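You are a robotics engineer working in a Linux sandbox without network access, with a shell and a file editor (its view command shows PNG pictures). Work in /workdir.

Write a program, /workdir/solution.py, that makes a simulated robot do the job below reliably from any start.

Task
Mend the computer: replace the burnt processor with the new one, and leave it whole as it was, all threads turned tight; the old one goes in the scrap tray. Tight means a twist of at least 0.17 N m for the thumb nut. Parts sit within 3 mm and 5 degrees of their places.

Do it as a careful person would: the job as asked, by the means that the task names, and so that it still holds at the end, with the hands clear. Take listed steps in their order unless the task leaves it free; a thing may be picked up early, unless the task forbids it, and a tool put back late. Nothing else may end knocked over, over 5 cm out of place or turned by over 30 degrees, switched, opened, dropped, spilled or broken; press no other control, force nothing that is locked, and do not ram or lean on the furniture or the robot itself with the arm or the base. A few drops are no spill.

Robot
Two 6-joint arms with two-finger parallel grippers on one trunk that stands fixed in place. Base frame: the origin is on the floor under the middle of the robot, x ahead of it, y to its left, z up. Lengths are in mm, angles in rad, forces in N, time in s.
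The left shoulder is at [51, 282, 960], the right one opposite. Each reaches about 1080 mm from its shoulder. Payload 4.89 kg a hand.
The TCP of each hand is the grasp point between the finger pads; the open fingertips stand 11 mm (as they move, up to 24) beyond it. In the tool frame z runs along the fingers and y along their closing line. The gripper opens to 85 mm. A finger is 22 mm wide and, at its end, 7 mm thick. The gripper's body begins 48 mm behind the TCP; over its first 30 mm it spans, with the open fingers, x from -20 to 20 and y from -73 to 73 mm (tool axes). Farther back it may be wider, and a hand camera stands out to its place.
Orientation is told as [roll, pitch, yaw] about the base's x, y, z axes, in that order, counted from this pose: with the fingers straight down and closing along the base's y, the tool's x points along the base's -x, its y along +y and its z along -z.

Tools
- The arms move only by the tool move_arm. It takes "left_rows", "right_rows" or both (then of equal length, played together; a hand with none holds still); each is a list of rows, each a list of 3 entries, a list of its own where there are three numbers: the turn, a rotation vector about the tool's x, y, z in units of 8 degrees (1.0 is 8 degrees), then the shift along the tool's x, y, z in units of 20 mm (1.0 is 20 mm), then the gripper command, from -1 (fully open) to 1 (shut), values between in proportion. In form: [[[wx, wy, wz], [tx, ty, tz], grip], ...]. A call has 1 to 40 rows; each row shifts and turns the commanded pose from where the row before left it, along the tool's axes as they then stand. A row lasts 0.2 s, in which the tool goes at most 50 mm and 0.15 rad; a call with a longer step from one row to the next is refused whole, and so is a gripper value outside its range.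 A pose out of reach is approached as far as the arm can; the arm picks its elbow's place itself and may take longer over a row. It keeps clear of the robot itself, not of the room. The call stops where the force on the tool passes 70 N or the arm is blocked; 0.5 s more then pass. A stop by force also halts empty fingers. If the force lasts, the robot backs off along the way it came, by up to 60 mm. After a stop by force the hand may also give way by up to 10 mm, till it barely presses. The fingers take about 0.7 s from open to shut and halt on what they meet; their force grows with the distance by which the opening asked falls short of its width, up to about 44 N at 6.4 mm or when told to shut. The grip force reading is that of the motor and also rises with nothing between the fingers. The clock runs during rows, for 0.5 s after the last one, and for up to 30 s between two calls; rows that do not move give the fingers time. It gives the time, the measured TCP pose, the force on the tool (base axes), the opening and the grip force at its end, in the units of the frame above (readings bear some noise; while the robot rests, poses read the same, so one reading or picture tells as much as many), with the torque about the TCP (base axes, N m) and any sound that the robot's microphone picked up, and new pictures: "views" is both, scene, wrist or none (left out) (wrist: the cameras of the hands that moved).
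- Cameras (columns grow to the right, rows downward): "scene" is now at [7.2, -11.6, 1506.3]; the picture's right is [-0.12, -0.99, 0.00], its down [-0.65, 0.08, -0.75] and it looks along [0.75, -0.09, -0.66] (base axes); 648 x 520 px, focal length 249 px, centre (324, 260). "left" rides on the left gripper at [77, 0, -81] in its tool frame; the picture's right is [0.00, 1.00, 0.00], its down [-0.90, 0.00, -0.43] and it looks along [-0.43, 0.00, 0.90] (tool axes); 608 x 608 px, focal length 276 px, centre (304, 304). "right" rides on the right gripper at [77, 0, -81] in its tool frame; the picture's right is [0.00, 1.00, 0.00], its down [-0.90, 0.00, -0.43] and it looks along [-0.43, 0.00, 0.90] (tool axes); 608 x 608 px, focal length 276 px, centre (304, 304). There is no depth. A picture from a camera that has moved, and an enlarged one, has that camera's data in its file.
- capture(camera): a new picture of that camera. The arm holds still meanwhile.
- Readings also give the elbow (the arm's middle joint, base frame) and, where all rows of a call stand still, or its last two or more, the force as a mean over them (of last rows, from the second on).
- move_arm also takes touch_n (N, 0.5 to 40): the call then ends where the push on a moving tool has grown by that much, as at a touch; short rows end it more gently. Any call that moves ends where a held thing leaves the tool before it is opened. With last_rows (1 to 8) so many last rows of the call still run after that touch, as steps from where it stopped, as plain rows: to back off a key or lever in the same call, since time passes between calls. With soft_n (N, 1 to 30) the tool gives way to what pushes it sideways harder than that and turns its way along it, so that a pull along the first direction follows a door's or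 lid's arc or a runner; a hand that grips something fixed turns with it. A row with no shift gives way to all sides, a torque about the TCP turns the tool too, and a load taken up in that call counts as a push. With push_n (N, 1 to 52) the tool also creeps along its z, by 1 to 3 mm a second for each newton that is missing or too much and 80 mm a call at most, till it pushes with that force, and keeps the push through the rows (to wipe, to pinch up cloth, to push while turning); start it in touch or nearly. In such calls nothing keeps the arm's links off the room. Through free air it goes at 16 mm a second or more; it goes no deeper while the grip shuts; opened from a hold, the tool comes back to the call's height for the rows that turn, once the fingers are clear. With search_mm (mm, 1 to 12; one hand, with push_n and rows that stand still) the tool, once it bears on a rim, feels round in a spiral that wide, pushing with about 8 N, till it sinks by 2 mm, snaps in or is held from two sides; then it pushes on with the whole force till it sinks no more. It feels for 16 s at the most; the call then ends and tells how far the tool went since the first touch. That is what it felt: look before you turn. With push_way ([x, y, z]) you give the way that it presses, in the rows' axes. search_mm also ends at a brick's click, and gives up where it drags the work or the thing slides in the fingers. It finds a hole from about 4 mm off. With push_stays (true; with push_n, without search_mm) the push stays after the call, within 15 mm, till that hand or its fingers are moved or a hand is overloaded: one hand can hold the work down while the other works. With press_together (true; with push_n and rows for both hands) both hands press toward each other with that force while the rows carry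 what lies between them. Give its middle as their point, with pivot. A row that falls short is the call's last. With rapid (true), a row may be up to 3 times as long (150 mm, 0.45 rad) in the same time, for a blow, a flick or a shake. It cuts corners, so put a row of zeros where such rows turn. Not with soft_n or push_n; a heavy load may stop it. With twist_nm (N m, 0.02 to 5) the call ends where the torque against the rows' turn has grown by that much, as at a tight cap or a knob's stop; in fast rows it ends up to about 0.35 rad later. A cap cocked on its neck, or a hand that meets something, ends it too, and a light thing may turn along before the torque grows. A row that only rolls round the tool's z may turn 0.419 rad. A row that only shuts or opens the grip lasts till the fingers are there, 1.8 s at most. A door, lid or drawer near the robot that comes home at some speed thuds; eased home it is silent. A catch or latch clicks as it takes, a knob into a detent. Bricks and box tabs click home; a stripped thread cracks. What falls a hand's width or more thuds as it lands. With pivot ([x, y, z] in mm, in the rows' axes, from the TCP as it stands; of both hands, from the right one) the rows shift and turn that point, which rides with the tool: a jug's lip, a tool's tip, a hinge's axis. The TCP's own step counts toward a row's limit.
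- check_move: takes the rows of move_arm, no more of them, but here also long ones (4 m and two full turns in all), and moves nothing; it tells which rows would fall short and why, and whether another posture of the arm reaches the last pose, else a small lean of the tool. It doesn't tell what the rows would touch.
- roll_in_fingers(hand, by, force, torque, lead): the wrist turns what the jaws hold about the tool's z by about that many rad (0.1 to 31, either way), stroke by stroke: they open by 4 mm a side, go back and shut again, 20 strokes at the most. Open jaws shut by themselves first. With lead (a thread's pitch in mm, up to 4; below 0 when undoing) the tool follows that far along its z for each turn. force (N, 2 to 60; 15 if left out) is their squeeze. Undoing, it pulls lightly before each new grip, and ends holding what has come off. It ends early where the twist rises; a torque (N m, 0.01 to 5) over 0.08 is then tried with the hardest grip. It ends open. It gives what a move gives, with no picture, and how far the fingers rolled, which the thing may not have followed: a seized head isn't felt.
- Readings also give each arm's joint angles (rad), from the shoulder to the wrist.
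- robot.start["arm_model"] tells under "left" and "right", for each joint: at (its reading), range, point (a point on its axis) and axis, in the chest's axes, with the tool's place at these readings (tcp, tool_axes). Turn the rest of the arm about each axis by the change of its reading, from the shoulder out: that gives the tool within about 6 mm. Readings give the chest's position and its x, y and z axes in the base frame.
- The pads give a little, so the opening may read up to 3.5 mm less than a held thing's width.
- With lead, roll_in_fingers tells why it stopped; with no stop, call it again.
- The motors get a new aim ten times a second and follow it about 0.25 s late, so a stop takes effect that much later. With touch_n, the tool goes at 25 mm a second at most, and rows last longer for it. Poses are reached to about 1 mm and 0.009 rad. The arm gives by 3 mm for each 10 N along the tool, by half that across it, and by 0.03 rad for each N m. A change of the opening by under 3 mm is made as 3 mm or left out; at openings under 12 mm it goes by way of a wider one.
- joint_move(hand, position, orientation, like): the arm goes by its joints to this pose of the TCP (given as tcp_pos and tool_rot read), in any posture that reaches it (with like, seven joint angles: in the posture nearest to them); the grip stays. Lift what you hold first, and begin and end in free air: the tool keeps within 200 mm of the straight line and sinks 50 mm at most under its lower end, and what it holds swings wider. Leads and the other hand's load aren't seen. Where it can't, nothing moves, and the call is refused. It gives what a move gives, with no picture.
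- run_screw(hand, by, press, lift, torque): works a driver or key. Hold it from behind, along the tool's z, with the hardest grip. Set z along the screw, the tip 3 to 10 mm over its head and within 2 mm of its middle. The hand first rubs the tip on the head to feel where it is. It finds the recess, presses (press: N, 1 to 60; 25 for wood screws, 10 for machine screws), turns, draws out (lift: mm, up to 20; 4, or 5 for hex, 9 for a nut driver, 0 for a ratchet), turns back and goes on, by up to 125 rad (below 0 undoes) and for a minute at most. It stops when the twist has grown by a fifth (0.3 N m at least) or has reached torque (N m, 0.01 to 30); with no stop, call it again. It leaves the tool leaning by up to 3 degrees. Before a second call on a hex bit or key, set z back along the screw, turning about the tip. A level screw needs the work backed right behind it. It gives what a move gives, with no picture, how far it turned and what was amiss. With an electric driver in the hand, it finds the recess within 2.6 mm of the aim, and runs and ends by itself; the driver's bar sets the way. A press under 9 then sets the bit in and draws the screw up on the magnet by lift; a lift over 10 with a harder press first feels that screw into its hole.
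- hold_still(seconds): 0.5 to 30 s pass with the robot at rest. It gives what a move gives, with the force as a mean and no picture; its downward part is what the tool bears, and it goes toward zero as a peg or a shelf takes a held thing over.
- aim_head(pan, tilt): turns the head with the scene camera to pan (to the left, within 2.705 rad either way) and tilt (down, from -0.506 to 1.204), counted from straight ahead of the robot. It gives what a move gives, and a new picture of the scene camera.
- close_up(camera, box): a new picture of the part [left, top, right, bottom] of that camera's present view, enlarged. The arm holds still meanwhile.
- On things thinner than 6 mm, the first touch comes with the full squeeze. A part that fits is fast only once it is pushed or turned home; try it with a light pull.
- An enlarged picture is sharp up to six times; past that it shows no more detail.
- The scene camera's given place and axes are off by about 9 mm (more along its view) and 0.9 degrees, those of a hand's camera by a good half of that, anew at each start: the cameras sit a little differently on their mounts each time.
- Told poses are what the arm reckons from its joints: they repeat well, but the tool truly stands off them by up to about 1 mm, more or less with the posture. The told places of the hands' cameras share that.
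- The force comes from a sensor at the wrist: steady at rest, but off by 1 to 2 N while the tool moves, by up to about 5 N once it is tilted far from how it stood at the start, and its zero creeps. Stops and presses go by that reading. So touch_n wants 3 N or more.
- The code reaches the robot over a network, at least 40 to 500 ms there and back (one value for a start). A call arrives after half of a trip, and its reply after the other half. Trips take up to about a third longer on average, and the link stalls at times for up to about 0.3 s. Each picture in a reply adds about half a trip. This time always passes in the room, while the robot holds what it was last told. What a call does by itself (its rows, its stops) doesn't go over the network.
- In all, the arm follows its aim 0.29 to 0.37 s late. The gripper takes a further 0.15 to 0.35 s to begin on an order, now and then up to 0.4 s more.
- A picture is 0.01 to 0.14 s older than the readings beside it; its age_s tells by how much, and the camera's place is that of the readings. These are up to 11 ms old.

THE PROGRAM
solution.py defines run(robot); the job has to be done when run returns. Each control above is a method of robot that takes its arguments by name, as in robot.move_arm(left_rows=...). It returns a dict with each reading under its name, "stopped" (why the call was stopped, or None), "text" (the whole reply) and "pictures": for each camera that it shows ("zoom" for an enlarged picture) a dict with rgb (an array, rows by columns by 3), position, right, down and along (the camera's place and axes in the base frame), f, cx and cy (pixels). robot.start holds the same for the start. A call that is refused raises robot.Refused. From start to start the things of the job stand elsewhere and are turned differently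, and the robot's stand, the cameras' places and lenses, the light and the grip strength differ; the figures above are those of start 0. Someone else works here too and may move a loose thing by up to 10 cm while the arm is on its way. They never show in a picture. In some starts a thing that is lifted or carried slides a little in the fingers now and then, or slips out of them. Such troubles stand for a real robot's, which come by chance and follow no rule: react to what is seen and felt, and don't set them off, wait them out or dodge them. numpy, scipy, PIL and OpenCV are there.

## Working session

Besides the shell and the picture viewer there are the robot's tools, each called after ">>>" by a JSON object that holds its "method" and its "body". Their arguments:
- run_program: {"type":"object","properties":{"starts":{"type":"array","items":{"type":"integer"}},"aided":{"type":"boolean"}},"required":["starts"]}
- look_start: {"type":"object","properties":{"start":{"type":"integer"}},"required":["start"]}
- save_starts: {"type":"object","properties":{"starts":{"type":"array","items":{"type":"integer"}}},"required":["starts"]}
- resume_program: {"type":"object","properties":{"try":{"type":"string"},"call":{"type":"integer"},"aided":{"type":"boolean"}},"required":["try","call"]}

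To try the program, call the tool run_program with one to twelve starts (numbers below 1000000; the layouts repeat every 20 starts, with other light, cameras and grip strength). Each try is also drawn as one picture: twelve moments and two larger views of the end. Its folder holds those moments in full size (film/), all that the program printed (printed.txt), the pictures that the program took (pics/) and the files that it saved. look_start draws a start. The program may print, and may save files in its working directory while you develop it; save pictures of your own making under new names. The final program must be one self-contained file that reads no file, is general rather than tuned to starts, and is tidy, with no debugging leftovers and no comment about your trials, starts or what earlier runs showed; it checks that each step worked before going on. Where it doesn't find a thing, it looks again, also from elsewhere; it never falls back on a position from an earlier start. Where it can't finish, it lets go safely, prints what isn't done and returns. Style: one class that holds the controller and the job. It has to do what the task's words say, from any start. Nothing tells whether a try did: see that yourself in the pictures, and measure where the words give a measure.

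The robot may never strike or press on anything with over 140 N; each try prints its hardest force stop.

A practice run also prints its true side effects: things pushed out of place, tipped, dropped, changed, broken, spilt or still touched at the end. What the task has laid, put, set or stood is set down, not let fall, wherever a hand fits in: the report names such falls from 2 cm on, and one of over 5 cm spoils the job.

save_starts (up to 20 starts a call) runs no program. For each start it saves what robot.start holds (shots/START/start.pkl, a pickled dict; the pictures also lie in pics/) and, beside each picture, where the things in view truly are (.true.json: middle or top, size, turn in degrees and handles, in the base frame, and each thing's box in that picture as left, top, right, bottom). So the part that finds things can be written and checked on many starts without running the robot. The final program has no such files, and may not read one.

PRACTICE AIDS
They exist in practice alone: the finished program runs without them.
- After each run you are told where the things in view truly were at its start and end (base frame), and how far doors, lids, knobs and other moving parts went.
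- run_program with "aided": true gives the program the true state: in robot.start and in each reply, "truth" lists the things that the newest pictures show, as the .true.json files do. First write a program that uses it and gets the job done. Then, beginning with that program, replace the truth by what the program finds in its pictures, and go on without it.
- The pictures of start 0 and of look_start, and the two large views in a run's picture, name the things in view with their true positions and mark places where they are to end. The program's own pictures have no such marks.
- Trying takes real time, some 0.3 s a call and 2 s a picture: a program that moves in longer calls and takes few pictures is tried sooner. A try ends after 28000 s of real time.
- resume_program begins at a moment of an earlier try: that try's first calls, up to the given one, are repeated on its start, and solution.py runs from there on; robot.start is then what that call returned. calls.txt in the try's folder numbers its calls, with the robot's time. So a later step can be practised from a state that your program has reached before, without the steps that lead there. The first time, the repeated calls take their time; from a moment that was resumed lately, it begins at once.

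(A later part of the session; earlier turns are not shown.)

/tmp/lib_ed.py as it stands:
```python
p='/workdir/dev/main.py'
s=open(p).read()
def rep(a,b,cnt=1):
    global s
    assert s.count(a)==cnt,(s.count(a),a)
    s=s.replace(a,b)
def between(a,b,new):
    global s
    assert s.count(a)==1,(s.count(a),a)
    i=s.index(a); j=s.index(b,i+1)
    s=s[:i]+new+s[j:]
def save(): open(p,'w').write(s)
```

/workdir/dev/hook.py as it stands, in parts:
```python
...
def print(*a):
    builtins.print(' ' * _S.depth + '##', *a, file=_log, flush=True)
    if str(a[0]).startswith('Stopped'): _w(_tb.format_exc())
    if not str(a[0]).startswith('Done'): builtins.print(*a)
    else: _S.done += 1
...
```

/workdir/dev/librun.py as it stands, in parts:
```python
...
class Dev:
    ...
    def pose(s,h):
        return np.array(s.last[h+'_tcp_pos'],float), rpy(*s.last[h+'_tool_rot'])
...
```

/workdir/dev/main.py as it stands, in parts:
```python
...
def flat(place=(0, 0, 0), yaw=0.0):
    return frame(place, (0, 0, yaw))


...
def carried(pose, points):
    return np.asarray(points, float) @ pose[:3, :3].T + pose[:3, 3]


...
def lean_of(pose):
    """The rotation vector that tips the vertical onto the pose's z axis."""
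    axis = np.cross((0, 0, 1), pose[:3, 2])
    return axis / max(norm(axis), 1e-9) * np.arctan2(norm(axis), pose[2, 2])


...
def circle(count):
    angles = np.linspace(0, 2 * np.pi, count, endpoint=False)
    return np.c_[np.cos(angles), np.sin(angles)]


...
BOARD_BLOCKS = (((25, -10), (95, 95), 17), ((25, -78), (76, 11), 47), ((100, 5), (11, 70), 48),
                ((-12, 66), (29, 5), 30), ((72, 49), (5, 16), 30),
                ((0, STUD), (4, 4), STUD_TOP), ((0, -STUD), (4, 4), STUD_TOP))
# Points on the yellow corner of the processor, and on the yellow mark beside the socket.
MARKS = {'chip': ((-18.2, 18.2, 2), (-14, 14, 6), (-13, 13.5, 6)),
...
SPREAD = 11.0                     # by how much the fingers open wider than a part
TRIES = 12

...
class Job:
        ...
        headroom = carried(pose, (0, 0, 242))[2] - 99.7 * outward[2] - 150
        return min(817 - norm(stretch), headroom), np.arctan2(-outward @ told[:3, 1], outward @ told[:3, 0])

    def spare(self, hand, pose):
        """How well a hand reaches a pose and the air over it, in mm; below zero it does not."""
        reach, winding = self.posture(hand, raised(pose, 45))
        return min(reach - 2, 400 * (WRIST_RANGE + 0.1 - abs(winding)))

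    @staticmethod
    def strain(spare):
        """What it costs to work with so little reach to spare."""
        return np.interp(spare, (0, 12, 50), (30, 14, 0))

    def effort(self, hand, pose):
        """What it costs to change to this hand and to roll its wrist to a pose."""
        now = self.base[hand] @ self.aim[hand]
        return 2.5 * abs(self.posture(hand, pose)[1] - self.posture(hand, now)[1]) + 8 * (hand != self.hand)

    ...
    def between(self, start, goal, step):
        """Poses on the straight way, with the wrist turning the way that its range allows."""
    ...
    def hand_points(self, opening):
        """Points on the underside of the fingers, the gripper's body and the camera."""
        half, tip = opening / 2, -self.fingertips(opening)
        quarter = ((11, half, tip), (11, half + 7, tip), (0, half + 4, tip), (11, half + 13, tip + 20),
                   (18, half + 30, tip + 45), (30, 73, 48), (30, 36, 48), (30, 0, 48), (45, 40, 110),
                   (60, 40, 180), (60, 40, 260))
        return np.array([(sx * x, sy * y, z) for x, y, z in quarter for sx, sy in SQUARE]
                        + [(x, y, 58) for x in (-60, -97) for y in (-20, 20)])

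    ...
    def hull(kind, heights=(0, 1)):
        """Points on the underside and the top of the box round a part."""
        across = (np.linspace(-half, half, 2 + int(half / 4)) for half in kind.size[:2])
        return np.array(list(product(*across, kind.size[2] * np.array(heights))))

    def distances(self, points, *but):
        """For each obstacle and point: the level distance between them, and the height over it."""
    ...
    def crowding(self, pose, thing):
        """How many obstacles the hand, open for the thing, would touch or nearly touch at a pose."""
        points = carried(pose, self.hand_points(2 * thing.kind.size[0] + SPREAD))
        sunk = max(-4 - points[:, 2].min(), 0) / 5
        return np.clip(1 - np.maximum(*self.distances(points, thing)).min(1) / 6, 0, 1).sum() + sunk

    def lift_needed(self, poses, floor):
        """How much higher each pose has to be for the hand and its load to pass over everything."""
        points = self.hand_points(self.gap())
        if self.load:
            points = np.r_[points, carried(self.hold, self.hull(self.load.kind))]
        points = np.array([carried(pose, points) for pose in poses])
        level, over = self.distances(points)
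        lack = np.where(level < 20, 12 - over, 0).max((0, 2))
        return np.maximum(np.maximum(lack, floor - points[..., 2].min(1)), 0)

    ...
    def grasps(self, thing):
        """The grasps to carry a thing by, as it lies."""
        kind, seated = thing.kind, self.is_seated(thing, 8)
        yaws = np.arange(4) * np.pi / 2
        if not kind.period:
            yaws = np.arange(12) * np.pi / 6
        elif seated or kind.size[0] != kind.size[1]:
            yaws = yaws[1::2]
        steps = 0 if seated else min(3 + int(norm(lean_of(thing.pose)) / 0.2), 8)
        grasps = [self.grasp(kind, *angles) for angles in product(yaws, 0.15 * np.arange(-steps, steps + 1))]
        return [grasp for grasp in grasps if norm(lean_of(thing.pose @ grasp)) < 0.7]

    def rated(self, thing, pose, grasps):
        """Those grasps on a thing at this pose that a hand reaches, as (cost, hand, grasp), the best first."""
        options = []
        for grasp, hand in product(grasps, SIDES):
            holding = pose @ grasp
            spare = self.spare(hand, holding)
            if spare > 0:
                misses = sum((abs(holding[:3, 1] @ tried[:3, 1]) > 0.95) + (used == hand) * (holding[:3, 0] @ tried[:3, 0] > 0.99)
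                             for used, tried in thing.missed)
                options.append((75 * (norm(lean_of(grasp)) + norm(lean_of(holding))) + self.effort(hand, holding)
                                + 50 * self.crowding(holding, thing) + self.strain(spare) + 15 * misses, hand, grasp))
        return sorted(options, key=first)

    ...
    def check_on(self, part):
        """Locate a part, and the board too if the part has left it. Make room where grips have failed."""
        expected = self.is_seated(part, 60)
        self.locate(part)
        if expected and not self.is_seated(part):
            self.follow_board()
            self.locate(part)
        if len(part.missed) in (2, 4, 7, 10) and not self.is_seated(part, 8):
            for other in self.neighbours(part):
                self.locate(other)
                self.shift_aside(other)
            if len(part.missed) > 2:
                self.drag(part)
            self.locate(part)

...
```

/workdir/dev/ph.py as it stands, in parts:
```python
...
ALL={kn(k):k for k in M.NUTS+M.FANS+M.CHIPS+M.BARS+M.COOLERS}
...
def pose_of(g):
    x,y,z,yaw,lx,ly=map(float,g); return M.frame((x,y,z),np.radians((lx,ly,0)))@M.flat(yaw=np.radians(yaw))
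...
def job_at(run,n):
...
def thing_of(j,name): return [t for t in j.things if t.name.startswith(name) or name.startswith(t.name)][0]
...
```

```bash
cd /workdir; cat dev/rl.py; cat dev/c4.py; cat dev/reg.py; cat dev/ctx.py; cat dev/ev.py
```

```text
import sys,time,json,glob,pickle,os; sys.path.insert(0,'/workdir/dev')
import numpy as np, cv2
from PIL import Image
import main as M
from types import SimpleNamespace as NS
from numpy.linalg import inv,norm
np.set_printoptions(suppress=True,linewidth=200)
J=M.Job.__new__(M.Job)
KIND={k.name:k for k in(M.NUT,M.BAR,M.FAN,M.COOLER,M.CHIP,M.TRAY,M.SOCKET,M.BOARD)}
def recs(run): 
    out=[json.loads(l) for l in open(f'/workdir/runs/{run}/views.jsonl')]
    fs=sorted(glob.glob(f'/workdir/runs/{run}/pics/*.png'),key=lambda f:int(os.path.basename(f).split('_')[0]))[-len(out):]
    for r,f in zip(out,fs): r['run']=run; r['file']=f
    return out
def pfile(r): return r['file']
def view(r):
    return NS(rgb=np.array(Image.open(pfile(r)).convert('RGB'),np.float32),pose=np.array(r['pose']),f=r['f'],centre=np.array(r['centre']),n=r['n'],r=r)
def rec(run,n): return [r for r in recs(run) if r['n']==n][0]
def tw(p): l=np.degrees(M.lean_of(p)); return np.round(np.r_[p[:3,3],l[:2],np.degrees(M.yaw_of(p))],2)
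def draw(v,k,pose):
    im=np.ascontiguousarray(v.rgb.astype(np.uint8)); t=J.trace(v,k,pose,0.6); m=J.misses(t,pose)
    for u in J.pixels(v,M.carried(pose,J.outline(v,k,pose)[0])): cv2.circle(im,tuple(np.round((u-.5)*16).astype(int).tolist()),16,(255,0,255),-1,cv2.LINE_AA,4)
    for u in t.spots[abs(m)<.35]: cv2.circle(im,tuple(np.round((u-.5)*16).astype(int).tolist()),20,(0,255,255),-1,cv2.LINE_AA,4)
    return im
def sheet(ims,cols=4,w=470,labels=None):
    ims=[cv2.resize(np.asarray(i,np.uint8),(w,w),interpolation=cv2.INTER_AREA) for i in ims]
    for i,l in zip(ims,labels or []): cv2.putText(i,str(l),(4,16),0,0.5,(255,255,0),1,cv2.LINE_AA)
    cols=min(cols,len(ims))
    while len(ims)%cols: ims.append(0*ims[0])
    Image.fromarray(np.vstack([np.hstack(ims[i:i+cols]) for i in range(0,len(ims),cols)])).save('/tmp/m.png')
exec(open('/workdir/dev/ph.py').read().split("if __name__=='__main__':\n    S")[0])
def test(run,name,ns,guess=None):
    R={r['n']:r for r in recs(run)}
    j=job_at(run,ns[0]); th=thing_of(j,name); th.fallen=True
    it=iter(ns); cur=[None]
    def vantage(*a):
        cur[0]=next(it,None); return cur[0] is not None
    j.vantage=vantage; j.close_up=lambda *a: view(R[cur[0]])
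    orec=j.recognise
    def rec_(a,b,c):
        t0=time.time(); r=orec(a,b,c); print('   rec',b.n,'%.0fs'%(time.time()-t0),[(kn(s.kind),tw(s.pose).round(0).tolist(),round(float(s.support),2)) for s in r][:4]); return r
    j.recognise=rec_
    g=np.array(R[ns[0]]['guess']) if guess is None else M.flat(guess)
    ok=j.inspect(th,M.sighting(th.kinds[0],g),len(ns))
    print(run,name,ns,ok,kn(th.kind),tw(th.pose),flush=True); return j,th
if __name__=='__main__':
    test('025_start31','cooler',(230,232),(-125,-160,20))
    test('025_start20','burnt',(252,254,256,258,261))
    test('025_start20','burnt',(272,274))
    test('025_start32','burnt',(273,275,277,279))
    test('025_start32','burnt',(273,275,277,279),(60,-130,0))
    test('025_start35','fan',(243,245,247))
    test('025_start35','fan',(342,344))
    test('025_start22','second nut',(478,480))
    test('025_start24','first nut',(189,192))
    test('025_start25','second nut',(520,522))
    test('025_start27','burnt',(260,263))
    test('025_start27','burnt',(274,277))
    test('025_start27','first nut',(496,499))
    test('025_start30','first nut',(582,584))
"""reg.py RUN... : replay inspect on recorded pictures"""
exec(open('/workdir/dev/c1.py').read().split("if __name__")[0])
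ALL={kn(k):k for k in M.NUTS+M.FANS+M.CHIPS+M.BARS+M.COOLERS+(M.TRAY,M.SOCKET,M.BOARD)}
TN={'nut':'nut','bar':'bar','fan':'fan','cooler':'copper','tray':'scrap tray','chip':'processor'}
def truth(r,name,pose):
    c=[t for t in r['truth'] if TN.get(name,'??') in t['name'] and 'centre' in t]
    if not c or r['org'] is None: return None
    t=min(c,key=lambda t:norm(np.array(t['centre'])-r['org']-pose[:3,3])); return t
def groups(run):
    out=[]
    for r in recs(run):
        if r['caller']!='inspect': out.append([]); continue
        if out and out[-1] and out[-1][-1]['kind'].split('_')[0]==r['kind'].split('_')[0] and norm(np.array(out[-1][-1]['guess'])[:2,3]-np.array(r['guess'])[:2,3])<45: out[-1].append(r)
        else: out.append([r])
    return [g for g in out if g]
def replay(g,fallen=False,guess=None,verbose=False):
    j=fresh(); k=ALL[g[0]['kind']]; gp=np.array(g[0]['guess']) if guess is None else guess
    t=truth(g[-1],k.name,gp)
    th={'nut':j.nuts[0],'bar':j.stack[2],'fan':j.stack[1],'cooler':j.stack[0],'tray':j.tray,'board':j.board,'socket':M.item('socket',M.SOCKET),
        'chip':j.new if (t and 'new' in t['name']) or (not t and not 236<g[0]['n']<268) else j.burnt}[k.name]
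    th.fallen=fallen and th in j.parts
    it=iter(g); cur=[None]
    def vantage(*a):
        cur[0]=next(it,None); return cur[0] is not None
    j.vantage=vantage; j.close_up=lambda *a: view(cur[0])
    if verbose:
        old=j.confirm; orec=j.recognise
        def rec_(a,b,c):
            r=orec(a,b,c); print('   rec',b.n,[(kn(s.kind),tw(s.pose).round(1).tolist(),round(float(s.support),2)) for s in r]); return r
        def conf(a,ss,l):
            for s in M.likeliest(ss)[:5]: print('      ',kn(s.kind),tw(s.pose),round(s.support,2),round(s.odds,2),[v.n for v in s.views])
            return old(a,ss,l)
        j.confirm=conf; j.recognise=rec_
    sup=[0]; old2=j.confirm
    def c2(a,ss,l):
        if ss: sup[0]=M.likeliest(ss)[0].support
        return old2(a,ss,l)
    j.confirm=c2
    t0=time.time(); ok=j.inspect(th,M.sighting(th.kinds[0] if guess is not None else k,gp),len(g)); dt=time.time()-t0
    err=None
    if ok:
        t=truth(g[-1],k.name,th.pose)
        if t: err=np.r_[M.carried(th.pose,(0,0,th.kind.size[2]/2))[:2]-(np.array(t['centre'])-g[-1]['org'])[:2],th.pose[2,3]-(t['foot_top_z'][0]-749)]
    return ok,th,sup[0],err,dt,t
if __name__=='__main__':
    fallen='-f' in sys.argv
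    for run in [a for a in sys.argv[1:] if a[0]!='-']:
        sups={}
        for g in groups(run):
            ok,th,sup,err,dt,t=replay(g,fallen)
            if ok: sups.setdefault(th.kind.name,[]).append(round(float(sup),2))
            if not ok or sup<0.68 or (err is not None and (abs(err[:2]).max()>1.6 or abs(err[2])>1.5 and th is not None and th.kind.name!='tray')) or norm(M.lean_of(th.pose))>0 or th.kind is not th.kinds[0]:
                print(run,[r['n'] for r in g],th.name,ok,kn(th.kind),None if th.pose is None else tw(th.pose),round(sup,2),None if err is None else err.round(1),'%.1fs'%dt, t and t['tilt'],flush=True)
        print(run,{k:(min(v),np.median(v)) for k,v in sups.items()},flush=True)
import sys,re
run,lo,hi=sys.argv[1],int(sys.argv[2]),int(sys.argv[3]); n=0; last=None
skip=('refine','has_colours','close_up','turned_to','confirm False','> inspect','< locate','< pick','> pick','< plan') if '-v' not in sys.argv else ()
if '-q' in sys.argv: skip+=('recognise',)
for l in open(f'/workdir/runs/{run}/log.txt'):
    m=re.match(r' *\.(\d+) ',l) or re.search(r'(?:close_up|capture) v(\d+)',l)
    if m:n=int(m.group(1))
    if '-q' in sys.argv and re.match(r' *\.(\d+) ',l): continue
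    if lo<=n<=hi and l!=last and not any(s in l for s in skip): print((('%d'%n if '-q' in sys.argv else '')+re.sub(r'\((right|left) hand\): the force on the tool changed.*','TOUCH',l.rstrip()))[:170])
    last=l
import json,sys,glob,re
import numpy as np
for run in sys.argv[1:]:
    L=open(f'/workdir/runs/{run}/log.txt').read().split('\n')
    print('==',run,[l.strip() for l in L if l.startswith('END')], 'tight',[l.split()[2] for l in L if '< twist_tight' in l])
    n=0
    for i,l in enumerate(L):
        m=re.match(r' *\.(\d+) ',l)
        if m:n=int(m.group(1))
        if ('##' in l and 'Done' not in l) or '!!' in l or re.search(r'< (grip|pick|insert|hover|put_aside|unscrew|inspect) False',l) or '> follow_board' in l: print('  ',n,l.strip()[:150])
```

```bash
cd /workdir; python3 dev/ctx.py 026_start20 240 420 -q | head -120; python3 dev/ctx.py 026_start36 240 420 -q | head -100
```

```text
241  < lower -0.43 at [-59.8 -0.3 43.7 y-90.0 l-0.3,0.2] goal [-59.8 0.2 44.1 y-90.0 l0.0,0.0]
242 < grip True hold [-0.6 0.0 -19.7 y90.0 l0.1,0.3]
243> into_tray
243 > hover [100.1 -189.9 4.0 y90.1 l0.0,0.0] 34.00
244  ## TEST DROP burnt processor row 5
247  ## The burnt processor has slipped out of the fingers.
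248 < hover False
248< into_tray None
248> locate scrap tray
253  < confirm True tray[100.2 -189.8 0.0 y0.1 l0.0,0.0]TRUE[99.6 -190.0 0..22 y0 t0]
253 < inspect True tray[100.2 -189.8 0.0 y0.1 l0.0,0.0]TRUE[99.6 -190.0 0..22 y0 t0]
253> locate burnt processor
257  < confirm True chip_over[-22.0 -37.2 20.9 y64.0 l4.0,14.5]TRUE[-22.4 -38.0 15..31 y154 t166]
257 < inspect True chip_over[-22.0 -37.2 20.9 y64.0 l4.0,14.5]TRUE[-22.4 -38.0 15..31 y154 t166]
257 > grip burnt processor right [0.0 6.7 24.3 y-90.0 l-17.2,0.0] None
260 < grip False
260> locate scrap tray
265  < confirm True tray[100.2 -190.0 0.0 y0.1 l0.0,0.0]TRUE[99.6 -190.0 0..22 y0 t0]
265 < inspect True tray[100.2 -190.0 0.0 y0.1 l0.0,0.0]TRUE[99.6 -190.0 0..22 y0 t0]
265> locate burnt processor
269  < confirm True chip_over[-22.4 -37.1 19.6 y64.0 l4.9,12.8]TRUE[-22.4 -38.0 15..31 y154 t166]
269 < inspect True chip_over[-22.4 -37.1 19.6 y64.0 l4.9,12.8]TRUE[-22.4 -38.0 15..31 y154 t166]
269 > grip burnt processor right [0.0 6.7 24.3 y-90.0 l-17.2,0.0] None
272  < confirm True chip_over[-22.3 -37.0 20.2 y64.0 l6.6,13.0]TRUE[-22.4 -38.0 15..31 y154 t166]
274  < lower 17.90 at [-23.0 -38.0 63.4 y-26.0 l-1.8,-2.7] goal [-22.6 -37.0 45.5 y-26.1 l-1.0,-2.5]
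274 < grip False
274> locate scrap tray
279  < confirm True tray[100.3 -189.7 0.0 y0.1 l0.0,0.0]TRUE[99.6 -190.0 0..22 y0 t0]
279 < inspect True tray[100.3 -189.7 0.0 y0.1 l0.0,0.0]TRUE[99.6 -190.0 0..22 y0 t0]
279> locate burnt processor
283  < confirm True chip_over[-22.3 -37.1 20.5 y64.0 l4.0,14.1]TRUE[-22.4 -38.0 15..31 y154 t166]
283 < inspect True chip_over[-22.3 -37.1 20.5 y64.0 l4.0,14.1]TRUE[-22.4 -38.0 15..31 y154 t166]
283 > grip burnt processor right [0.0 6.7 24.3 y-90.0 l-17.2,0.0] None
286  < confirm True chip_over[-22.2 -37.0 20.4 y63.6 l6.2,13.2]TRUE[-22.4 -38.0 15..31 y154 t166]
288  < lower 17.44 at [-22.0 -37.3 63.1 y-26.3 l-1.9,-1.8] goal [-22.5 -36.7 45.6 y-26.4 l-1.4,-2.2]
288 < grip False
288> locate scrap tray
293  < confirm True tray[100.1 -189.7 0.0 y0.1 l0.0,0.0]TRUE[99.6 -190.0 0..22 y0 t0]
293 < inspect True tray[100.1 -189.7 0.0 y0.1 l0.0,0.0]TRUE[99.6 -190.0 0..22 y0 t0]
293> locate burnt processor
297  < confirm True chip_over[-22.3 -36.9 20.5 y63.7 l7.9,15.4]TRUE[-22.4 -38.0 15..31 y154 t166]
297 < inspect True chip_over[-22.3 -36.9 20.5 y63.7 l7.9,15.4]TRUE[-22.4 -38.0 15..31 y154 t166]
297> neighbours burnt processor
297< neighbours ()
297> locate burnt processor
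301  < confirm True chip_over[-22.2 -36.9 20.4 y63.7 l7.3,15.2]TRUE[-22.4 -38.0 15..31 y154 t166]
301 < inspect True chip_over[-22.2 -36.9 20.4 y63.7 l7.3,15.2]TRUE[-22.4 -38.0 15..31 y154 t166]
301 > grip burnt processor right [0.0 6.7 24.3 y-90.0 l-17.2,0.0] None
304  < confirm True chip_over[-22.2 -36.9 21.3 y63.7 l7.7,15.5]TRUE[-22.4 -38.0 15..31 y154 t166]
306  < lower 16.22 at [-21.1 -37.0 62.8 y-26.0 l0.0,0.4] goal [-21.4 -37.3 46.5 y-26.3 l0.0,0.1]
306 < grip False
306> locate scrap tray
311  < confirm True tray[100.1 -189.7 0.0 y0.1 l0.0,0.0]TRUE[99.6 -190.0 0..22 y0 t0]
311 < inspect True tray[100.1 -189.7 0.0 y0.1 l0.0,0.0]TRUE[99.6 -190.0 0..22 y0 t0]
311> locate burnt processor
315  < confirm True chip_over[-22.4 -36.9 20.8 y63.6 l8.4,16.0]TRUE[-22.4 -38.0 15..31 y154 t166]
315 < inspect True chip_over[-22.4 -36.9 20.8 y63.6 l8.4,16.0]TRUE[-22.4 -38.0 15..31 y154 t166]
315 > grip burnt processor right [0.0 6.7 24.3 y-90.0 l-17.2,0.0] None
318  < confirm True chip_over[-22.3 -37.1 21.0 y63.6 l7.4,15.4]TRUE[-22.4 -38.0 15..31 y154 t166]
320  < lower 17.44 at [-20.8 -37.7 63.7 y-26.4 l-0.2,0.2] goal [-21.5 -37.3 46.2 y-26.4 l-0.2,0.0]
320 < grip False
320> locate scrap tray
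325  < confirm True tray[100.4 -189.9 0.0 y0.1 l0.0,0.0]TRUE[99.6 -190.0 0..22 y0 t0]
325 < inspect True tray[100.4 -189.9 0.0 y0.1 l0.0,0.0]TRUE[99.6 -190.0 0..22 y0 t0]
325> locate burnt processor
329  < confirm True chip_over[-22.5 -37.1 21.7 y63.6 l8.8,16.7]TRUE[-22.4 -38.0 15..31 y154 t166]
329 < inspect True chip_over[-22.5 -37.1 21.7 y63.6 l8.8,16.7]TRUE[-22.4 -38.0 15..31 y154 t166]
329> neighbours burnt processor
329< neighbours ()
329> drag burnt processor
334 < lower 13.18 at [-22.2 -37.4 52.2 y-90.2 l-0.0,0.1] goal [-21.6 -37.5 39.0 y-90.0 l0.0,0.0]
337< drag None
337> locate burnt processor
342  < confirm True chip_over[-38.5 -43.4 20.4 y57.7 l8.5,14.9]TRUE[-38.4 -44.0 15..31 y148 t166]
342 < inspect True chip_over[-38.5 -43.4 20.4 y57.7 l8.5,14.9]TRUE[-38.4 -44.0 15..31 y148 t166]
342 > grip burnt processor right [0.0 6.7 24.3 y-90.0 l-17.2,0.0] None
345  < confirm True chip_over[-38.6 -43.7 20.9 y57.7 l8.9,14.5]TRUE[-38.4 -44.0 15..31 y148 t166]
347  < lower 15.53 at [-37.3 -43.5 61.7 y-32.1 l-0.7,-0.0] goal [-38.0 -44.0 46.1 y-32.3 l-0.3,-0.0]
347 < grip False
347> locate scrap tray
352  < confirm True tray[100.1 -189.9 0.0 y0.1 l0.0,0.0]TRUE[99.6 -190.0 0..22 y0 t0]
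352 < inspect True tray[100.1 -189.9 0.0 y0.1 l0.0,0.0]TRUE[99.6 -190.0 0..22 y0 t0]
352> locate burnt processor
356  < confirm True chip_over[-38.7 -43.5 20.7 y57.8 l7.9,14.8]TRUE[-38.4 -44.0 15..31 y148 t166]
356 < inspect True chip_over[-38.7 -43.5 20.7 y57.8 l7.9,14.8]TRUE[-38.4 -44.0 15..31 y148 t166]
356 > grip burnt processor right [0.0 6.7 24.3 y-90.0 l-17.2,0.0] None
359  < confirm True chip_over[-38.7 -43.6 21.0 y57.8 l7.9,14.8]TRUE[-38.4 -44.0 15..31 y148 t166]
362  < lower 11.57 at [-37.4 -43.2 57.8 y-31.9 l-1.2,0.3] goal [-37.9 -43.4 46.2 y-32.0 l-1.3,0.2]
362 < grip False
362> locate scrap tray
367  < confirm True tray[100.1 -189.8 0.0 y-0.0 l0.0,0.0]TRUE[99.6 -190.0 0..22 y0 t0]
367 < inspect True tray[100.1 -189.8 0.0 y-0.0 l0.0,0.0]TRUE[99.6 -190.0 0..22 y0 t0]
367> locate burnt processor
371  < confirm True chip_over[-38.7 -43.5 20.8 y57.7 l9.8,14.7]TRUE[-38.4 -44.0 15..31 y148 t166]
371 < inspect True chip_over[-38.7 -43.5 20.8 y57.7 l9.8,14.7]TRUE[-38.4 -44.0 15..31 y148 t166]
371 > grip burnt processor right [0.0 6.7 24.3 y-90.0 l-17.2,0.0] None
374  < confirm True chip_over[-38.6 -43.7 20.7 y57.7 l8.8,14.2]TRUE[-38.4 -44.0 15..31 y148 t166]
376  < lower 15.59 at [-38.6 -43.4 61.6 y-32.4 l-0.6,-0.2] goal [-38.1 -43.9 46.0 y-32.2 l-0.4,-0.4]
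376 < grip False
376> locate scrap tray
381  < confirm True tray[100.0 -189.7 0.0 y0.1 l0.0,0.0]TRUE[99.6 -190.0 0..22 y0 t0]
381 < inspect True tray[100.0 -189.7 0.0 y0.1 l0.0,0.0]TRUE[99.6 -190.0 0..22 y0 t0]
381> locate burnt processor
385  < confirm True chip_over[-38.7 -43.6 21.1 y57.8 l8.0,15.0]TRUE[-38.4 -44.0 15..31 y148 t166]
385 < inspect True chip_over[-38.7 -43.6 21.1 y57.8 l8.0,15.0]TRUE[-38.4 -44.0 15..31 y148 t166]
385> neighbours burnt processor
385< neighbours ()
385> drag burnt processor
390 < lower 12.91 at [-37.5 -43.7 51.7 y90.0 l-0.1,0.1] goal [-37.9 -44.1 38.8 y90.0 l0.0,0.0]
393< drag None
393> locate burnt processor
398  < confirm True chip_over[-35.7 -36.4 21.0 y59.4 l7.2,15.8]TRUE[-35.4 -37.0 15..31 y149 t165]
398 < inspect True chip_over[-35.7 -36.4 21.0 y59.4 l7.2,15.8]TRUE[-35.4 -37.0 15..31 y149 t165]
398 > grip burnt processor right [-3.4 0.0 23.5 y0.0 l0.0,-8.6] None
401  < confirm True chip_over[-35.7 -36.5 21.2 y59.9 l5.8,15.1]TRUE[-35.4 -37.0 15..31 y149 t165]
404  < lower 6.17 at [-30.8 -42.6 50.1 y58.7 l13.1,10.7] goal [-31.3 -41.8 43.9 y58.7 l13.3,10.6]
404 < grip False
404> locate scrap tray
409  < confirm True tray[100.2 -189.9 0.0 y0.1 l0.0,0.0]TRUE[99.6 -190.0 0..22 y0 t0]
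409 < inspect True tray[100.2 -189.9 0.0 y0.1 l0.0,0.0]TRUE[99.6 -190.0 0..22 y0 t0]
241  < confirm True chip[-59.9 0.3 24.2 y0.1 l0.0,0.0]TRUE[-60.4 0.0 24..30 y0 t0]
243  < lower -0.51 at [-59.8 0.5 43.6 y90.0 l0.0,0.0] goal [-59.9 0.3 44.1 y90.1 l0.0,0.0]
244 < grip True hold [-0.2 0.0 -19.5 y-89.9 l-0.0,0.0]
245> into_tray
245 > hover [100.5 -189.5 4.0 y-89.9 l0.0,0.0] 34.00
246  ## TEST DROP burnt processor row 8
249  ## The burnt processor has slipped out of the fingers.
250 < hover False
250< into_tray None
250> locate scrap tray
255  < confirm True tray[100.2 -189.6 0.0 y0.1 l0.0,0.0]TRUE[99.6 -190.0 0..22 y0 t0]
255 < inspect True tray[100.2 -189.6 0.0 y0.1 l0.0,0.0]TRUE[99.6 -190.0 0..22 y0 t0]
255> locate burnt processor
259  < confirm True chip[82.2 -138.1 21.7 y168.4 l84.1,-1.1]
259 < inspect True chip[82.2 -138.1 21.7 y168.4 l84.1,-1.1]
259 > grip burnt processor right [-0.0 -17.7 20.0 y-90.0 l51.6,-0.0] None
262 < grip False
262> locate scrap tray
267  < confirm True tray[100.3 -189.5 0.0 y0.1 l0.0,0.0]TRUE[99.6 -190.0 0..22 y0 t0]
267 < inspect True tray[100.3 -189.5 0.0 y0.1 l0.0,0.0]TRUE[99.6 -190.0 0..22 y0 t0]
267> locate burnt processor
277 < inspect False chip[82.2 -138.1 21.7 y168.4 l84.1,-1.1]
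277 ## Looking for the burnt processor.
277 > search burnt processor gen 2.94 (0)
280  < capture v280
282  < capture v282
284  < capture v284
286  < capture v286
288  < inspect False chip[82.2 -138.1 21.7 y168.4 l84.1,-1.1]TRUE[-5.4 -43.0 15..31 y178 t166]
290  < capture v290
292  < capture v292
296   < confirm True chip_over[-3.9 -42.2 20.4 y177.7 l-1.8,-14.9]TRUE[-5.4 -43.0 15..31 y178 t166]
296  < inspect True chip_over[-3.9 -42.2 20.4 y177.7 l-1.8,-14.9]TRUE[-5.4 -43.0 15..31 y178 t166]
296 < search True
296 > grip burnt processor right [-6.7 0.0 24.3 y180.0 l-0.0,-17.2] None
299  < confirm True chip_over[-3.9 -42.3 20.2 y177.9 l-0.0,-13.0]TRUE[-5.4 -43.0 15..31 y178 t166]
301  < lower 20.05 at [-2.9 -43.0 65.4 y-2.2 l0.7,4.1] goal [-2.8 -42.5 45.4 y-2.1 l0.6,4.2]
301 < grip False
301> locate scrap tray
306  < confirm True tray[100.5 -189.5 0.0 y0.0 l0.0,0.0]TRUE[99.6 -190.0 0..22 y0 t0]
306 < inspect True tray[100.5 -189.5 0.0 y0.0 l0.0,0.0]TRUE[99.6 -190.0 0..22 y0 t0]
306> locate burnt processor
310  < confirm True chip_over[-3.8 -42.3 19.9 y177.8 l-1.0,-14.8]TRUE[-5.4 -43.0 15..31 y178 t166]
310 < inspect True chip_over[-3.8 -42.3 19.9 y177.8 l-1.0,-14.8]TRUE[-5.4 -43.0 15..31 y178 t166]
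310 > grip burnt processor right [-6.7 0.0 24.3 y180.0 l-0.0,-17.2] None
313  < confirm True chip_over[-3.8 -42.3 20.0 y177.8 l-0.0,-14.4]TRUE[-5.4 -43.0 15..31 y178 t166]
315  < lower 19.80 at [-3.4 -42.4 65.0 y-2.6 l0.6,2.9] goal [-3.5 -42.6 45.2 y-2.1 l0.6,2.7]
315 < grip False
315> locate scrap tray
320  < confirm True tray[100.5 -189.5 0.0 y0.1 l0.0,0.0]TRUE[99.6 -190.0 0..22 y0 t0]
320 < inspect True tray[100.5 -189.5 0.0 y0.1 l0.0,0.0]TRUE[99.6 -190.0 0..22 y0 t0]
320> locate burnt processor
324  < confirm True chip_over[-4.0 -42.4 21.1 y177.6 l-1.6,-15.3]TRUE[-5.4 -43.0 15..31 y178 t166]
324 < inspect True chip_over[-4.0 -42.4 21.1 y177.6 l-1.6,-15.3]TRUE[-5.4 -43.0 15..31 y178 t166]
324> neighbours burnt processor
324< neighbours ()
324> locate burnt processor
328  < confirm True chip_over[-3.9 -42.1 20.8 y177.8 l1.3,-14.5]TRUE[-5.4 -43.0 15..31 y178 t166]
328 < inspect True chip_over[-3.9 -42.1 20.8 y177.8 l1.3,-14.5]TRUE[-5.4 -43.0 15..31 y178 t166]
328 > grip burnt processor right [0.0 0.0 22.1 y90.0 l0.0,0.0] None
330 < grip False
330> locate scrap tray
335  < confirm True tray[100.3 -189.6 0.0 y0.1 l0.0,0.0]TRUE[99.6 -190.0 0..22 y0 t0]
335 < inspect True tray[100.3 -189.6 0.0 y0.1 l0.0,0.0]TRUE[99.6 -190.0 0..22 y0 t0]
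335> locate burnt processor
339  < confirm True chip_over[-3.9 -42.4 20.8 y177.7 l-1.4,-14.5]TRUE[-5.4 -43.0 15..31 y178 t166]
339 < inspect True chip_over[-3.9 -42.4 20.8 y177.7 l-1.4,-14.5]TRUE[-5.4 -43.0 15..31 y178 t166]
339 > grip burnt processor right [-3.4 0.0 23.5 y180.0 l-0.0,-8.6] None
342  < confirm True chip_over[-3.9 -42.3 20.5 y177.7 l-0.4,-12.7]TRUE[-5.4 -43.0 15..31 y178 t166]
344  < lower 20.84 at [-5.7 -41.5 65.0 y-2.4 l-0.4,-4.2] goal [-5.8 -42.3 44.2 y-2.3 l-0.1,-4.1]
344 < grip False
344> locate scrap tray
349  < confirm True tray[100.3 -189.7 0.0 y0.1 l0.0,0.0]TRUE[99.6 -190.0 0..22 y0 t0]
349 < inspect True tray[100.3 -189.7 0.0 y0.1 l0.0,0.0]TRUE[99.6 -190.0 0..22 y0 t0]
349> locate burnt processor
353  < confirm True chip_over[-3.9 -42.4 20.7 y177.6 l-0.3,-14.6]TRUE[-5.4 -43.0 15..31 y178 t166]
353 < inspect True chip_over[-3.9 -42.4 20.7 y177.6 l-0.3,-14.6]TRUE[-5.4 -43.0 15..31 y178 t166]
353> neighbours burnt processor
353< neighbours ()
353> drag burnt processor
358 < lower 10.81 at [-5.7 -42.0 50.2 y89.9 l-0.1,0.2] goal [-4.6 -42.3 39.4 y90.0 l0.0,0.0]
361< drag None
361> locate burnt processor
366  < confirm True chip_over[-6.7 -38.7 19.9 y177.8 l-0.4,-12.0]TRUE[-8.4 -39.0 15..30 y178 t168]
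366 < inspect True chip_over[-6.7 -38.7 19.9 y177.8 l-0.4,-12.0]TRUE[-8.4 -39.0 15..30 y178 t168]
366 > grip burnt processor right [0.0 0.0 22.1 y-90.0 l0.0,0.0] None
368 < grip False
368> locate scrap tray
373  < confirm True tray[100.4 -189.4 0.0 y0.1 l0.0,0.0]TRUE[99.6 -190.0 0..22 y0 t0]
373 < inspect True tray[100.4 -189.4 0.0 y0.1 l0.0,0.0]TRUE[99.6 -190.0 0..22 y0 t0]
373> locate burnt processor
377  < confirm True chip_over[-6.7 -38.8 19.8 y177.6 l0.9,-12.7]TRUE[-8.4 -39.0 15..30 y178 t168]
377 < inspect True chip_over[-6.7 -38.8 19.8 y177.6 l0.9,-12.7]TRUE[-8.4 -39.0 15..30 y178 t168]
377 > grip burnt processor right [0.0 0.0 22.1 y-90.0 l0.0,0.0] None
379 < grip False
379> locate scrap tray
384  < confirm True tray[100.4 -189.6 0.0 y0.1 l0.0,0.0]TRUE[99.6 -190.0 0..22 y0 t0]
384 < inspect True tray[100.4 -189.6 0.0 y0.1 l0.0,0.0]TRUE[99.6 -190.0 0..22 y0 t0]
384> locate burnt processor
388  < confirm True chip_over[-6.8 -38.6 19.9 y177.4 l-0.3,-12.5]TRUE[-8.4 -39.0 15..30 y178 t168]Exception ignored on flushing sys.stdout:
BrokenPipeError: [Errno 32] Broken pipe
```

```bash
cd /workdir; cp dev/main.py dev/main_026b.py; cat > /tmp/e.py <<'EOF'
exec(open('/tmp/lib_ed.py').read())
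between("        quarter = ((11, half, tip)","    @staticmethod\n    def hull",'''        corners = np.array([(11, half, tip), (11, half + 7, tip), (11, half + 13, tip + 20),
                            (18, half + 30, tip + 45), (24, 73, 48), (30, 36, 48), (30, 0, 48),
                            (45, 40, 110), (60, 40, 260)])
        profile = np.linspace(corners[:-1], corners[1:], 3, endpoint=False).reshape(-1, 3)
        faces = [profile * (x, y, 1) for x in np.linspace(-1, 1, 5) for y in (-1, 1)]
        return np.concatenate(faces + [list(product((-60, -97), (-20, 0, 20), [58]))])

''')
between('''        """How many obstacles the hand''',"    def lift_needed",'''        """How many obstacles the hand, open for the thing, comes near; those it meets count more."""
        points = carried(pose, self.hand_points(2 * thing.kind.size[0] + SPREAD))
        gaps = np.maximum(*self.distances(points, thing)).min(1)
        return np.interp(gaps, (-12, -4, 0, 6), (4, 2, 1, 0)).sum() + max(-4 - points[:, 2].min(), 0) / 5

''')
rep('''                ((-12, 66), (29, 5), 30), ((72, 49), (5, 16), 30),
''','''                ((-12, 66), (29, 5), 30), ((72, 49), (5, 16), 30),
                ((0, 19), (25, 6), 28), ((0, -19), (25, 6), 28),
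''')
rep("steps = 0 if seated else min(3 + int(norm(lean_of(thing.pose)) / 0.2), 8)","steps = 0 if seated else min(4 + int(norm(lean_of(thing.pose)) / 0.2), 8)")
rep("+ 15 * misses, hand, grasp))","+ 25 * misses, hand, grasp))")
rep("TRIES = 12","TRIES = 16")
rep("if len(part.missed) in (2, 4, 7, 10) and","if len(part.missed) in (2, 4, 6, 8, 10, 12) and")
save()
EOF
python3 /tmp/e.py
cat > /tmp/t6.py <<'EOF'
exec(open('/workdir/dev/ph.py').read().split("if __name__=='__main__':\n    S")[0])
def case(run,n,name,kind,pose):
    j=job_at(run,n); th=thing_of(j,name); th.kind=ALL[kind]; th.pose=pose_of(pose); j.opening={'left':85,'right':85}
    print(run,tw(j.board.pose))
    t0=time.time(); r=j.rated(th,th.pose,j.grasps(th)); print('%.1fs'%(time.time()-t0))
    for c,h,g in r[:8]:
        pts=M.carried(th.pose@g,j.hand_points(2*th.kind.size[0]+M.SPREAD))
        print('  ',round(c),h,tw(th.pose@g).round(0),np.maximum(*j.distances(pts,th)).min(1)[1:10].round(0))
    points=M.carried(th.pose,j.hull(th.kind))
    for s in np.c_[25*M.circle(12),np.zeros(12)]:
        gaps=np.maximum(*j.distances(points+s,th)).min(1)
        print('    ',s.round(),round(np.minimum(gaps,20).sum()-0.1*norm(points.mean(0)+s)),round(j.rated(th,M.flat(s)@th.pose,j.grasps(th))[0][0]))
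case('026_start20',270,'burnt','chip_over',(-22,-37,20.5,64,4,14.5))
case('026_start20',350,'burnt','chip_over',(-38.6,-43.6,20.8,57.7,8.5,14.9))
case('026_start36',310,'burnt','chip_over',(-4,-42.3,20.4,178,-2,-15))
EOF
python3 /tmp/t6.py
```

```text
026_start20 [-59.67   0.25   0.     0.     0.    -0.01]
0.1s
   159 right [-22. -36.  46.  -4.  -1. 154.] [132.   6.  -6.  16.  44.  29.  22.  15.  33.]
   162 right [-22. -36.  46.  -4.  -1. -26.] [132.   6.  -6.  16.  44.  29.  22.  15.  27.]
   174 right [-24. -34.  47.  -7.  -9. 155.] [132.   6.  -5.  21.  42.  29.  19.  15.  23.]
   177 right [-24. -34.  47.  -7.  -9. -25.] [132.   6.  -5.  21.  42.  29.  19.  15.  23.]
   186 left [-24. -34.  47.  -7.  -9. -25.] [132.   6.  -5.  21.  42.  29.  19.  15.  23.]
   191 right [-19. -37.  44.   0.   7. 154.] [132.   4.  -8.  11.  50.  28.  24.  15.  43.]
   194 right [-19. -37.  44.   0.   7. -26.] [132.   4.  -8.  11.  50.  28.  24.  15.  31.]
   201 right [-29. -32.  47. -14. -24. 155.] [132.   5.  -4.  27.  33.  29.  15.  16.   7.]
     [25.  0.  0.] 295 201
     [22. 12.  0.] 301 73
     [13. 22.  0.] 298 30
     [ 0. 25.  0.] 287 49
     [-12.  22.   0.] 274 150
     [-22.  13.   0.] 271 139
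     [-25.   0.   0.] 268 217
     [-22. -12.   0.] 255 325
     [-13. -22.   0.] 273 220
     [ -0. -25.   0.] 289 185
     [ 12. -22.   0.] 290 207
     [ 22. -13.   0.] 284 243
026_start20 [-59.67   0.25   0.     0.     0.    -0.01]
0.1s
   247 right [-38. -44.  46.  -1.   0. -32.] [148.   8. -11.  22.  47.  39.  20.   1.  33.]
   255 right [-38. -44.  46.  -1.   0. 148.] [148.   8. -11.  22.  47.  39.  20.   1.  33.]
   255 right [-35. -45.  44.   4.   8. -32.] [148.   5. -10.  17.  54.  38.  23.   1.  39.]
   263 right [-35. -45.  44.   4.   8. 148.] [148.   5. -10.  17.  54.  38.  23.   1.  43.]
   267 right [-40. -42.  47.  -5.  -7. -32.] [148.   8. -11.  28.  45.  39.  18.   1.  23.]
   274 right [-40. -42.  47.  -5.  -7. 148.] [148.   8. -11.  28.  45.  39.  18.   1.  23.]
   278 right [-33. -47.  42.   8.  15. -32.] [148.   2. -10.  12.  60.  37.  24.   1.  41.]
   282 left [-40. -42.  47.  -5.  -7. -32.] [148.   8. -11.  28.  45.  39.  18.   1.  23.]
     [25.  0.  0.] 287 206
     [22. 12.  0.] 291 90
     [13. 22.  0.] 280 55
     [ 0. 25.  0.] 276 130
     [-12.  22.   0.] 269 103
     [-22.  13.   0.] 268 158
     [-25.   0.   0.] 260 294
     [-22. -12.   0.] 260 277
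     [-13. -22.   0.] 269 168
     [ -0. -25.   0.] 283 124
     [ 12. -22.   0.] 289 166
     [ 22. -13.   0.] 291 207
026_start36 [-59.79   0.3    0.     0.     0.     0.  ]
0.2s
   208 right [ -4. -42.  46.  -1.   2.  -2.] [127.   7. -10.  15.  47.  30.  25.  20.  33.]
   220 right [ -7. -42.  44.  -2.  -6.  -2.] [131.   4. -11.  20.  43.  29.  21.  20.  23.]
   230 right [ -1. -42.  47.  -1.  11.  -2.] [124.   7. -10.  10.  51.  28.  28.  20.  43.]
   239 right [-10. -45.  43.   7. -15.  89.] [179.  -3.   3.   2.  80.  63.  39.   6.  53.]
   240 right [-10. -42.  42.  -2. -15.  88.] [160.  -4.  10.   1.  70.  57.  32.   5.  36.]
   246 right [-10. -45.  43.   7. -15. -91.] [131.  -3.   3.   2.  71.  63.  39.   6.  20.]
   248 right [-10. -42.  42.  -2. -15. -92.] [118.  -4.  10.   1.  60.  57.  32.   5.  19.]
   258 left [-10. -42.  42.  -2. -15. -92.] [118.  -4.  10.   1.  60.  57.  32.   5.  19.]
     [25.  0.  0.] 285 304
     [22. 12.  0.] 296 154
     [13. 22.  0.] 310 37
     [ 0. 25.  0.] 309 30
     [-12.  22.   0.] 302 30
     [-22.  13.   0.] 295 97
     [-25.   0.   0.] 279 218
     [-22. -12.   0.] 281 258
     [-13. -22.   0.] 297 79
     [ -0. -25.   0.] 295 51
     [ 12. -22.   0.] 281 85
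     [ 22. -13.   0.] 275 250
```

```bash
cd /workdir; python3 dev/ctx.py 026_start36 328 331 | head -30; python3 dev/ctx.py 026_start36 366 369 | head -30;  python3 dev/ctx.py 026_start36 353 362 | head -30
```

```text
  < recognise (..5)
  < confirm True chip_over[-3.9 -42.1 20.8 y177.8 l1.3,-14.5]TRUE[-5.4 -43.0 15..31 y178 t166]
 < inspect True chip_over[-3.9 -42.1 20.8 y177.8 l1.3,-14.5]TRUE[-5.4 -43.0 15..31 y178 t166]
 > grip burnt processor right [0.0 0.0 22.1 y90.0 l0.0,0.0] None
  .329 t773 r n3  p[804.9, -163.0, 856.9] r[0.246, 0.037, -1.606] F[1.1, -0.4, 0.0] Tz0.02 o50.8
  .330 t776 r n9 {'touch_n': 6} p[804.7, -163.0, 825.0] r[0.241, 0.036, -1.606] F[1.3, -0.2, 1.8] Tz0.02 o50.8 row 9 TOUCH
 < grip False
> locate scrap tray
  .331 t777 r n2  p[804.7, -162.8, 856.8] r[0.246, 0.037, -1.606] F[0.5, -0.2, 0.1] Tz0.0 o50.8
  < recognise (..5)
  < confirm True chip_over[-6.7 -38.7 19.9 y177.8 l-0.4,-12.0]TRUE[-8.4 -39.0 15..30 y178 t168]
 < inspect True chip_over[-6.7 -38.7 19.9 y177.8 l-0.4,-12.0]TRUE[-8.4 -39.0 15..30 y178 t168]
 > grip burnt processor right [0.0 0.0 22.1 y-90.0 l0.0,0.0] None
  .367 t885 r n13  p[803.3, -158.1, 867.6] r[-0.208, 0.0, 1.536] F[0.6, -0.5, 0.1] Tz0.02 o51.2
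  .368 t888 r n12 {'touch_n': 6} p[803.2, -158.1, 823.7] r[-0.202, 0.0, 1.534] F[0.6, -0.4, 1.1] Tz0.02 o51.2 row 12 TOUCH
 < grip False
> locate scrap tray
  .369 t890 r n3  p[802.4, -158.4, 872.9] r[-0.206, 0.0, 1.534] F[0.8, -0.5, 0.2] Tz0.03 o51.2
  < recognise (<chip_over [-5.6 -42.9 24.2 y178.6 l0.0,0.0] 0.70>,<chip_over [-5.6 -42.9 24.2 y178.6 l0.0,0.0] 0.71>,<chip_over [-5.6 -42.9 24.2 y178.6 l0.0,0.0] 0.71>,<c
  < confirm True chip_over[-3.9 -42.4 20.7 y177.6 l-0.3,-14.6]TRUE[-5.4 -43.0 15..31 y178 t166]
 < inspect True chip_over[-3.9 -42.4 20.7 y177.6 l-0.3,-14.6]TRUE[-5.4 -43.0 15..31 y178 t166]
> neighbours burnt processor
< neighbours ()
> drag burnt processor
 .354 t846 r n1  p[836.2, -161.1, 870.2] r[0.003, 0.005, 0.004] F[-0.4, -0.1, 0.2] Tz0.0 o0.0
 .355 t849 r n12  p[809.0, -162.0, 832.4] r[0.005, 0.002, 1.571] F[0.5, -0.2, 0.3] Tz0.0 o0.0
 .356 t851 r n3 {'touch_n': 6} p[808.9, -162.3, 818.9] r[0.005, 0.002, 1.569] F[0.2, 0.1, 0.4] Tz0.0 o0.0
  .357 t854 r n13 {'touch_n': 4.0} p[808.5, -162.1, 799.5] r[0.005, 0.002, 1.569] F[-0.5, -0.2, 2.3] Tz0.01 o0.0 row 11 TOUCH
  .358 t855 r n5 {'touch_n': 4.0} p[808.5, -162.0, 799.4] r[0.005, 0.002, 1.569] F[-0.2, -0.3, 2.4] Tz0.0 o0.0 row 3 TOUCH
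 < lower 10.81 at [-5.7 -42.0 50.2 y89.9 l-0.1,0.2] goal [-4.6 -42.3 39.4 y90.0 l0.0,0.0]
 .359 t858 r n11 {'touch_n': 8} p[796.5, -140.5, 799.3] r[0.005, 0.002, 1.569] F[0.4, -0.3, 0.6] Tz-0.01 o0.0
 .360 t860 r n2  p[797.0, -140.7, 828.9] r[0.005, 0.002, 1.569] F[-0.2, -0.1, 0.1] Tz0.0 o0.0
 .361 t862 r n1  p[796.7, -140.6, 829.0] r[0.005, 0.002, 1.569] F[-0.2, 0.0, 0.1] Tz0.01 o85.2
< drag None
> locate burnt processor
  .362 t863 r n2  p[796.4, -140.8, 856.3] r[0.005, 0.002, 1.569] F[0.0, -0.2, -0.1] Tz-0.01 o85.2
```

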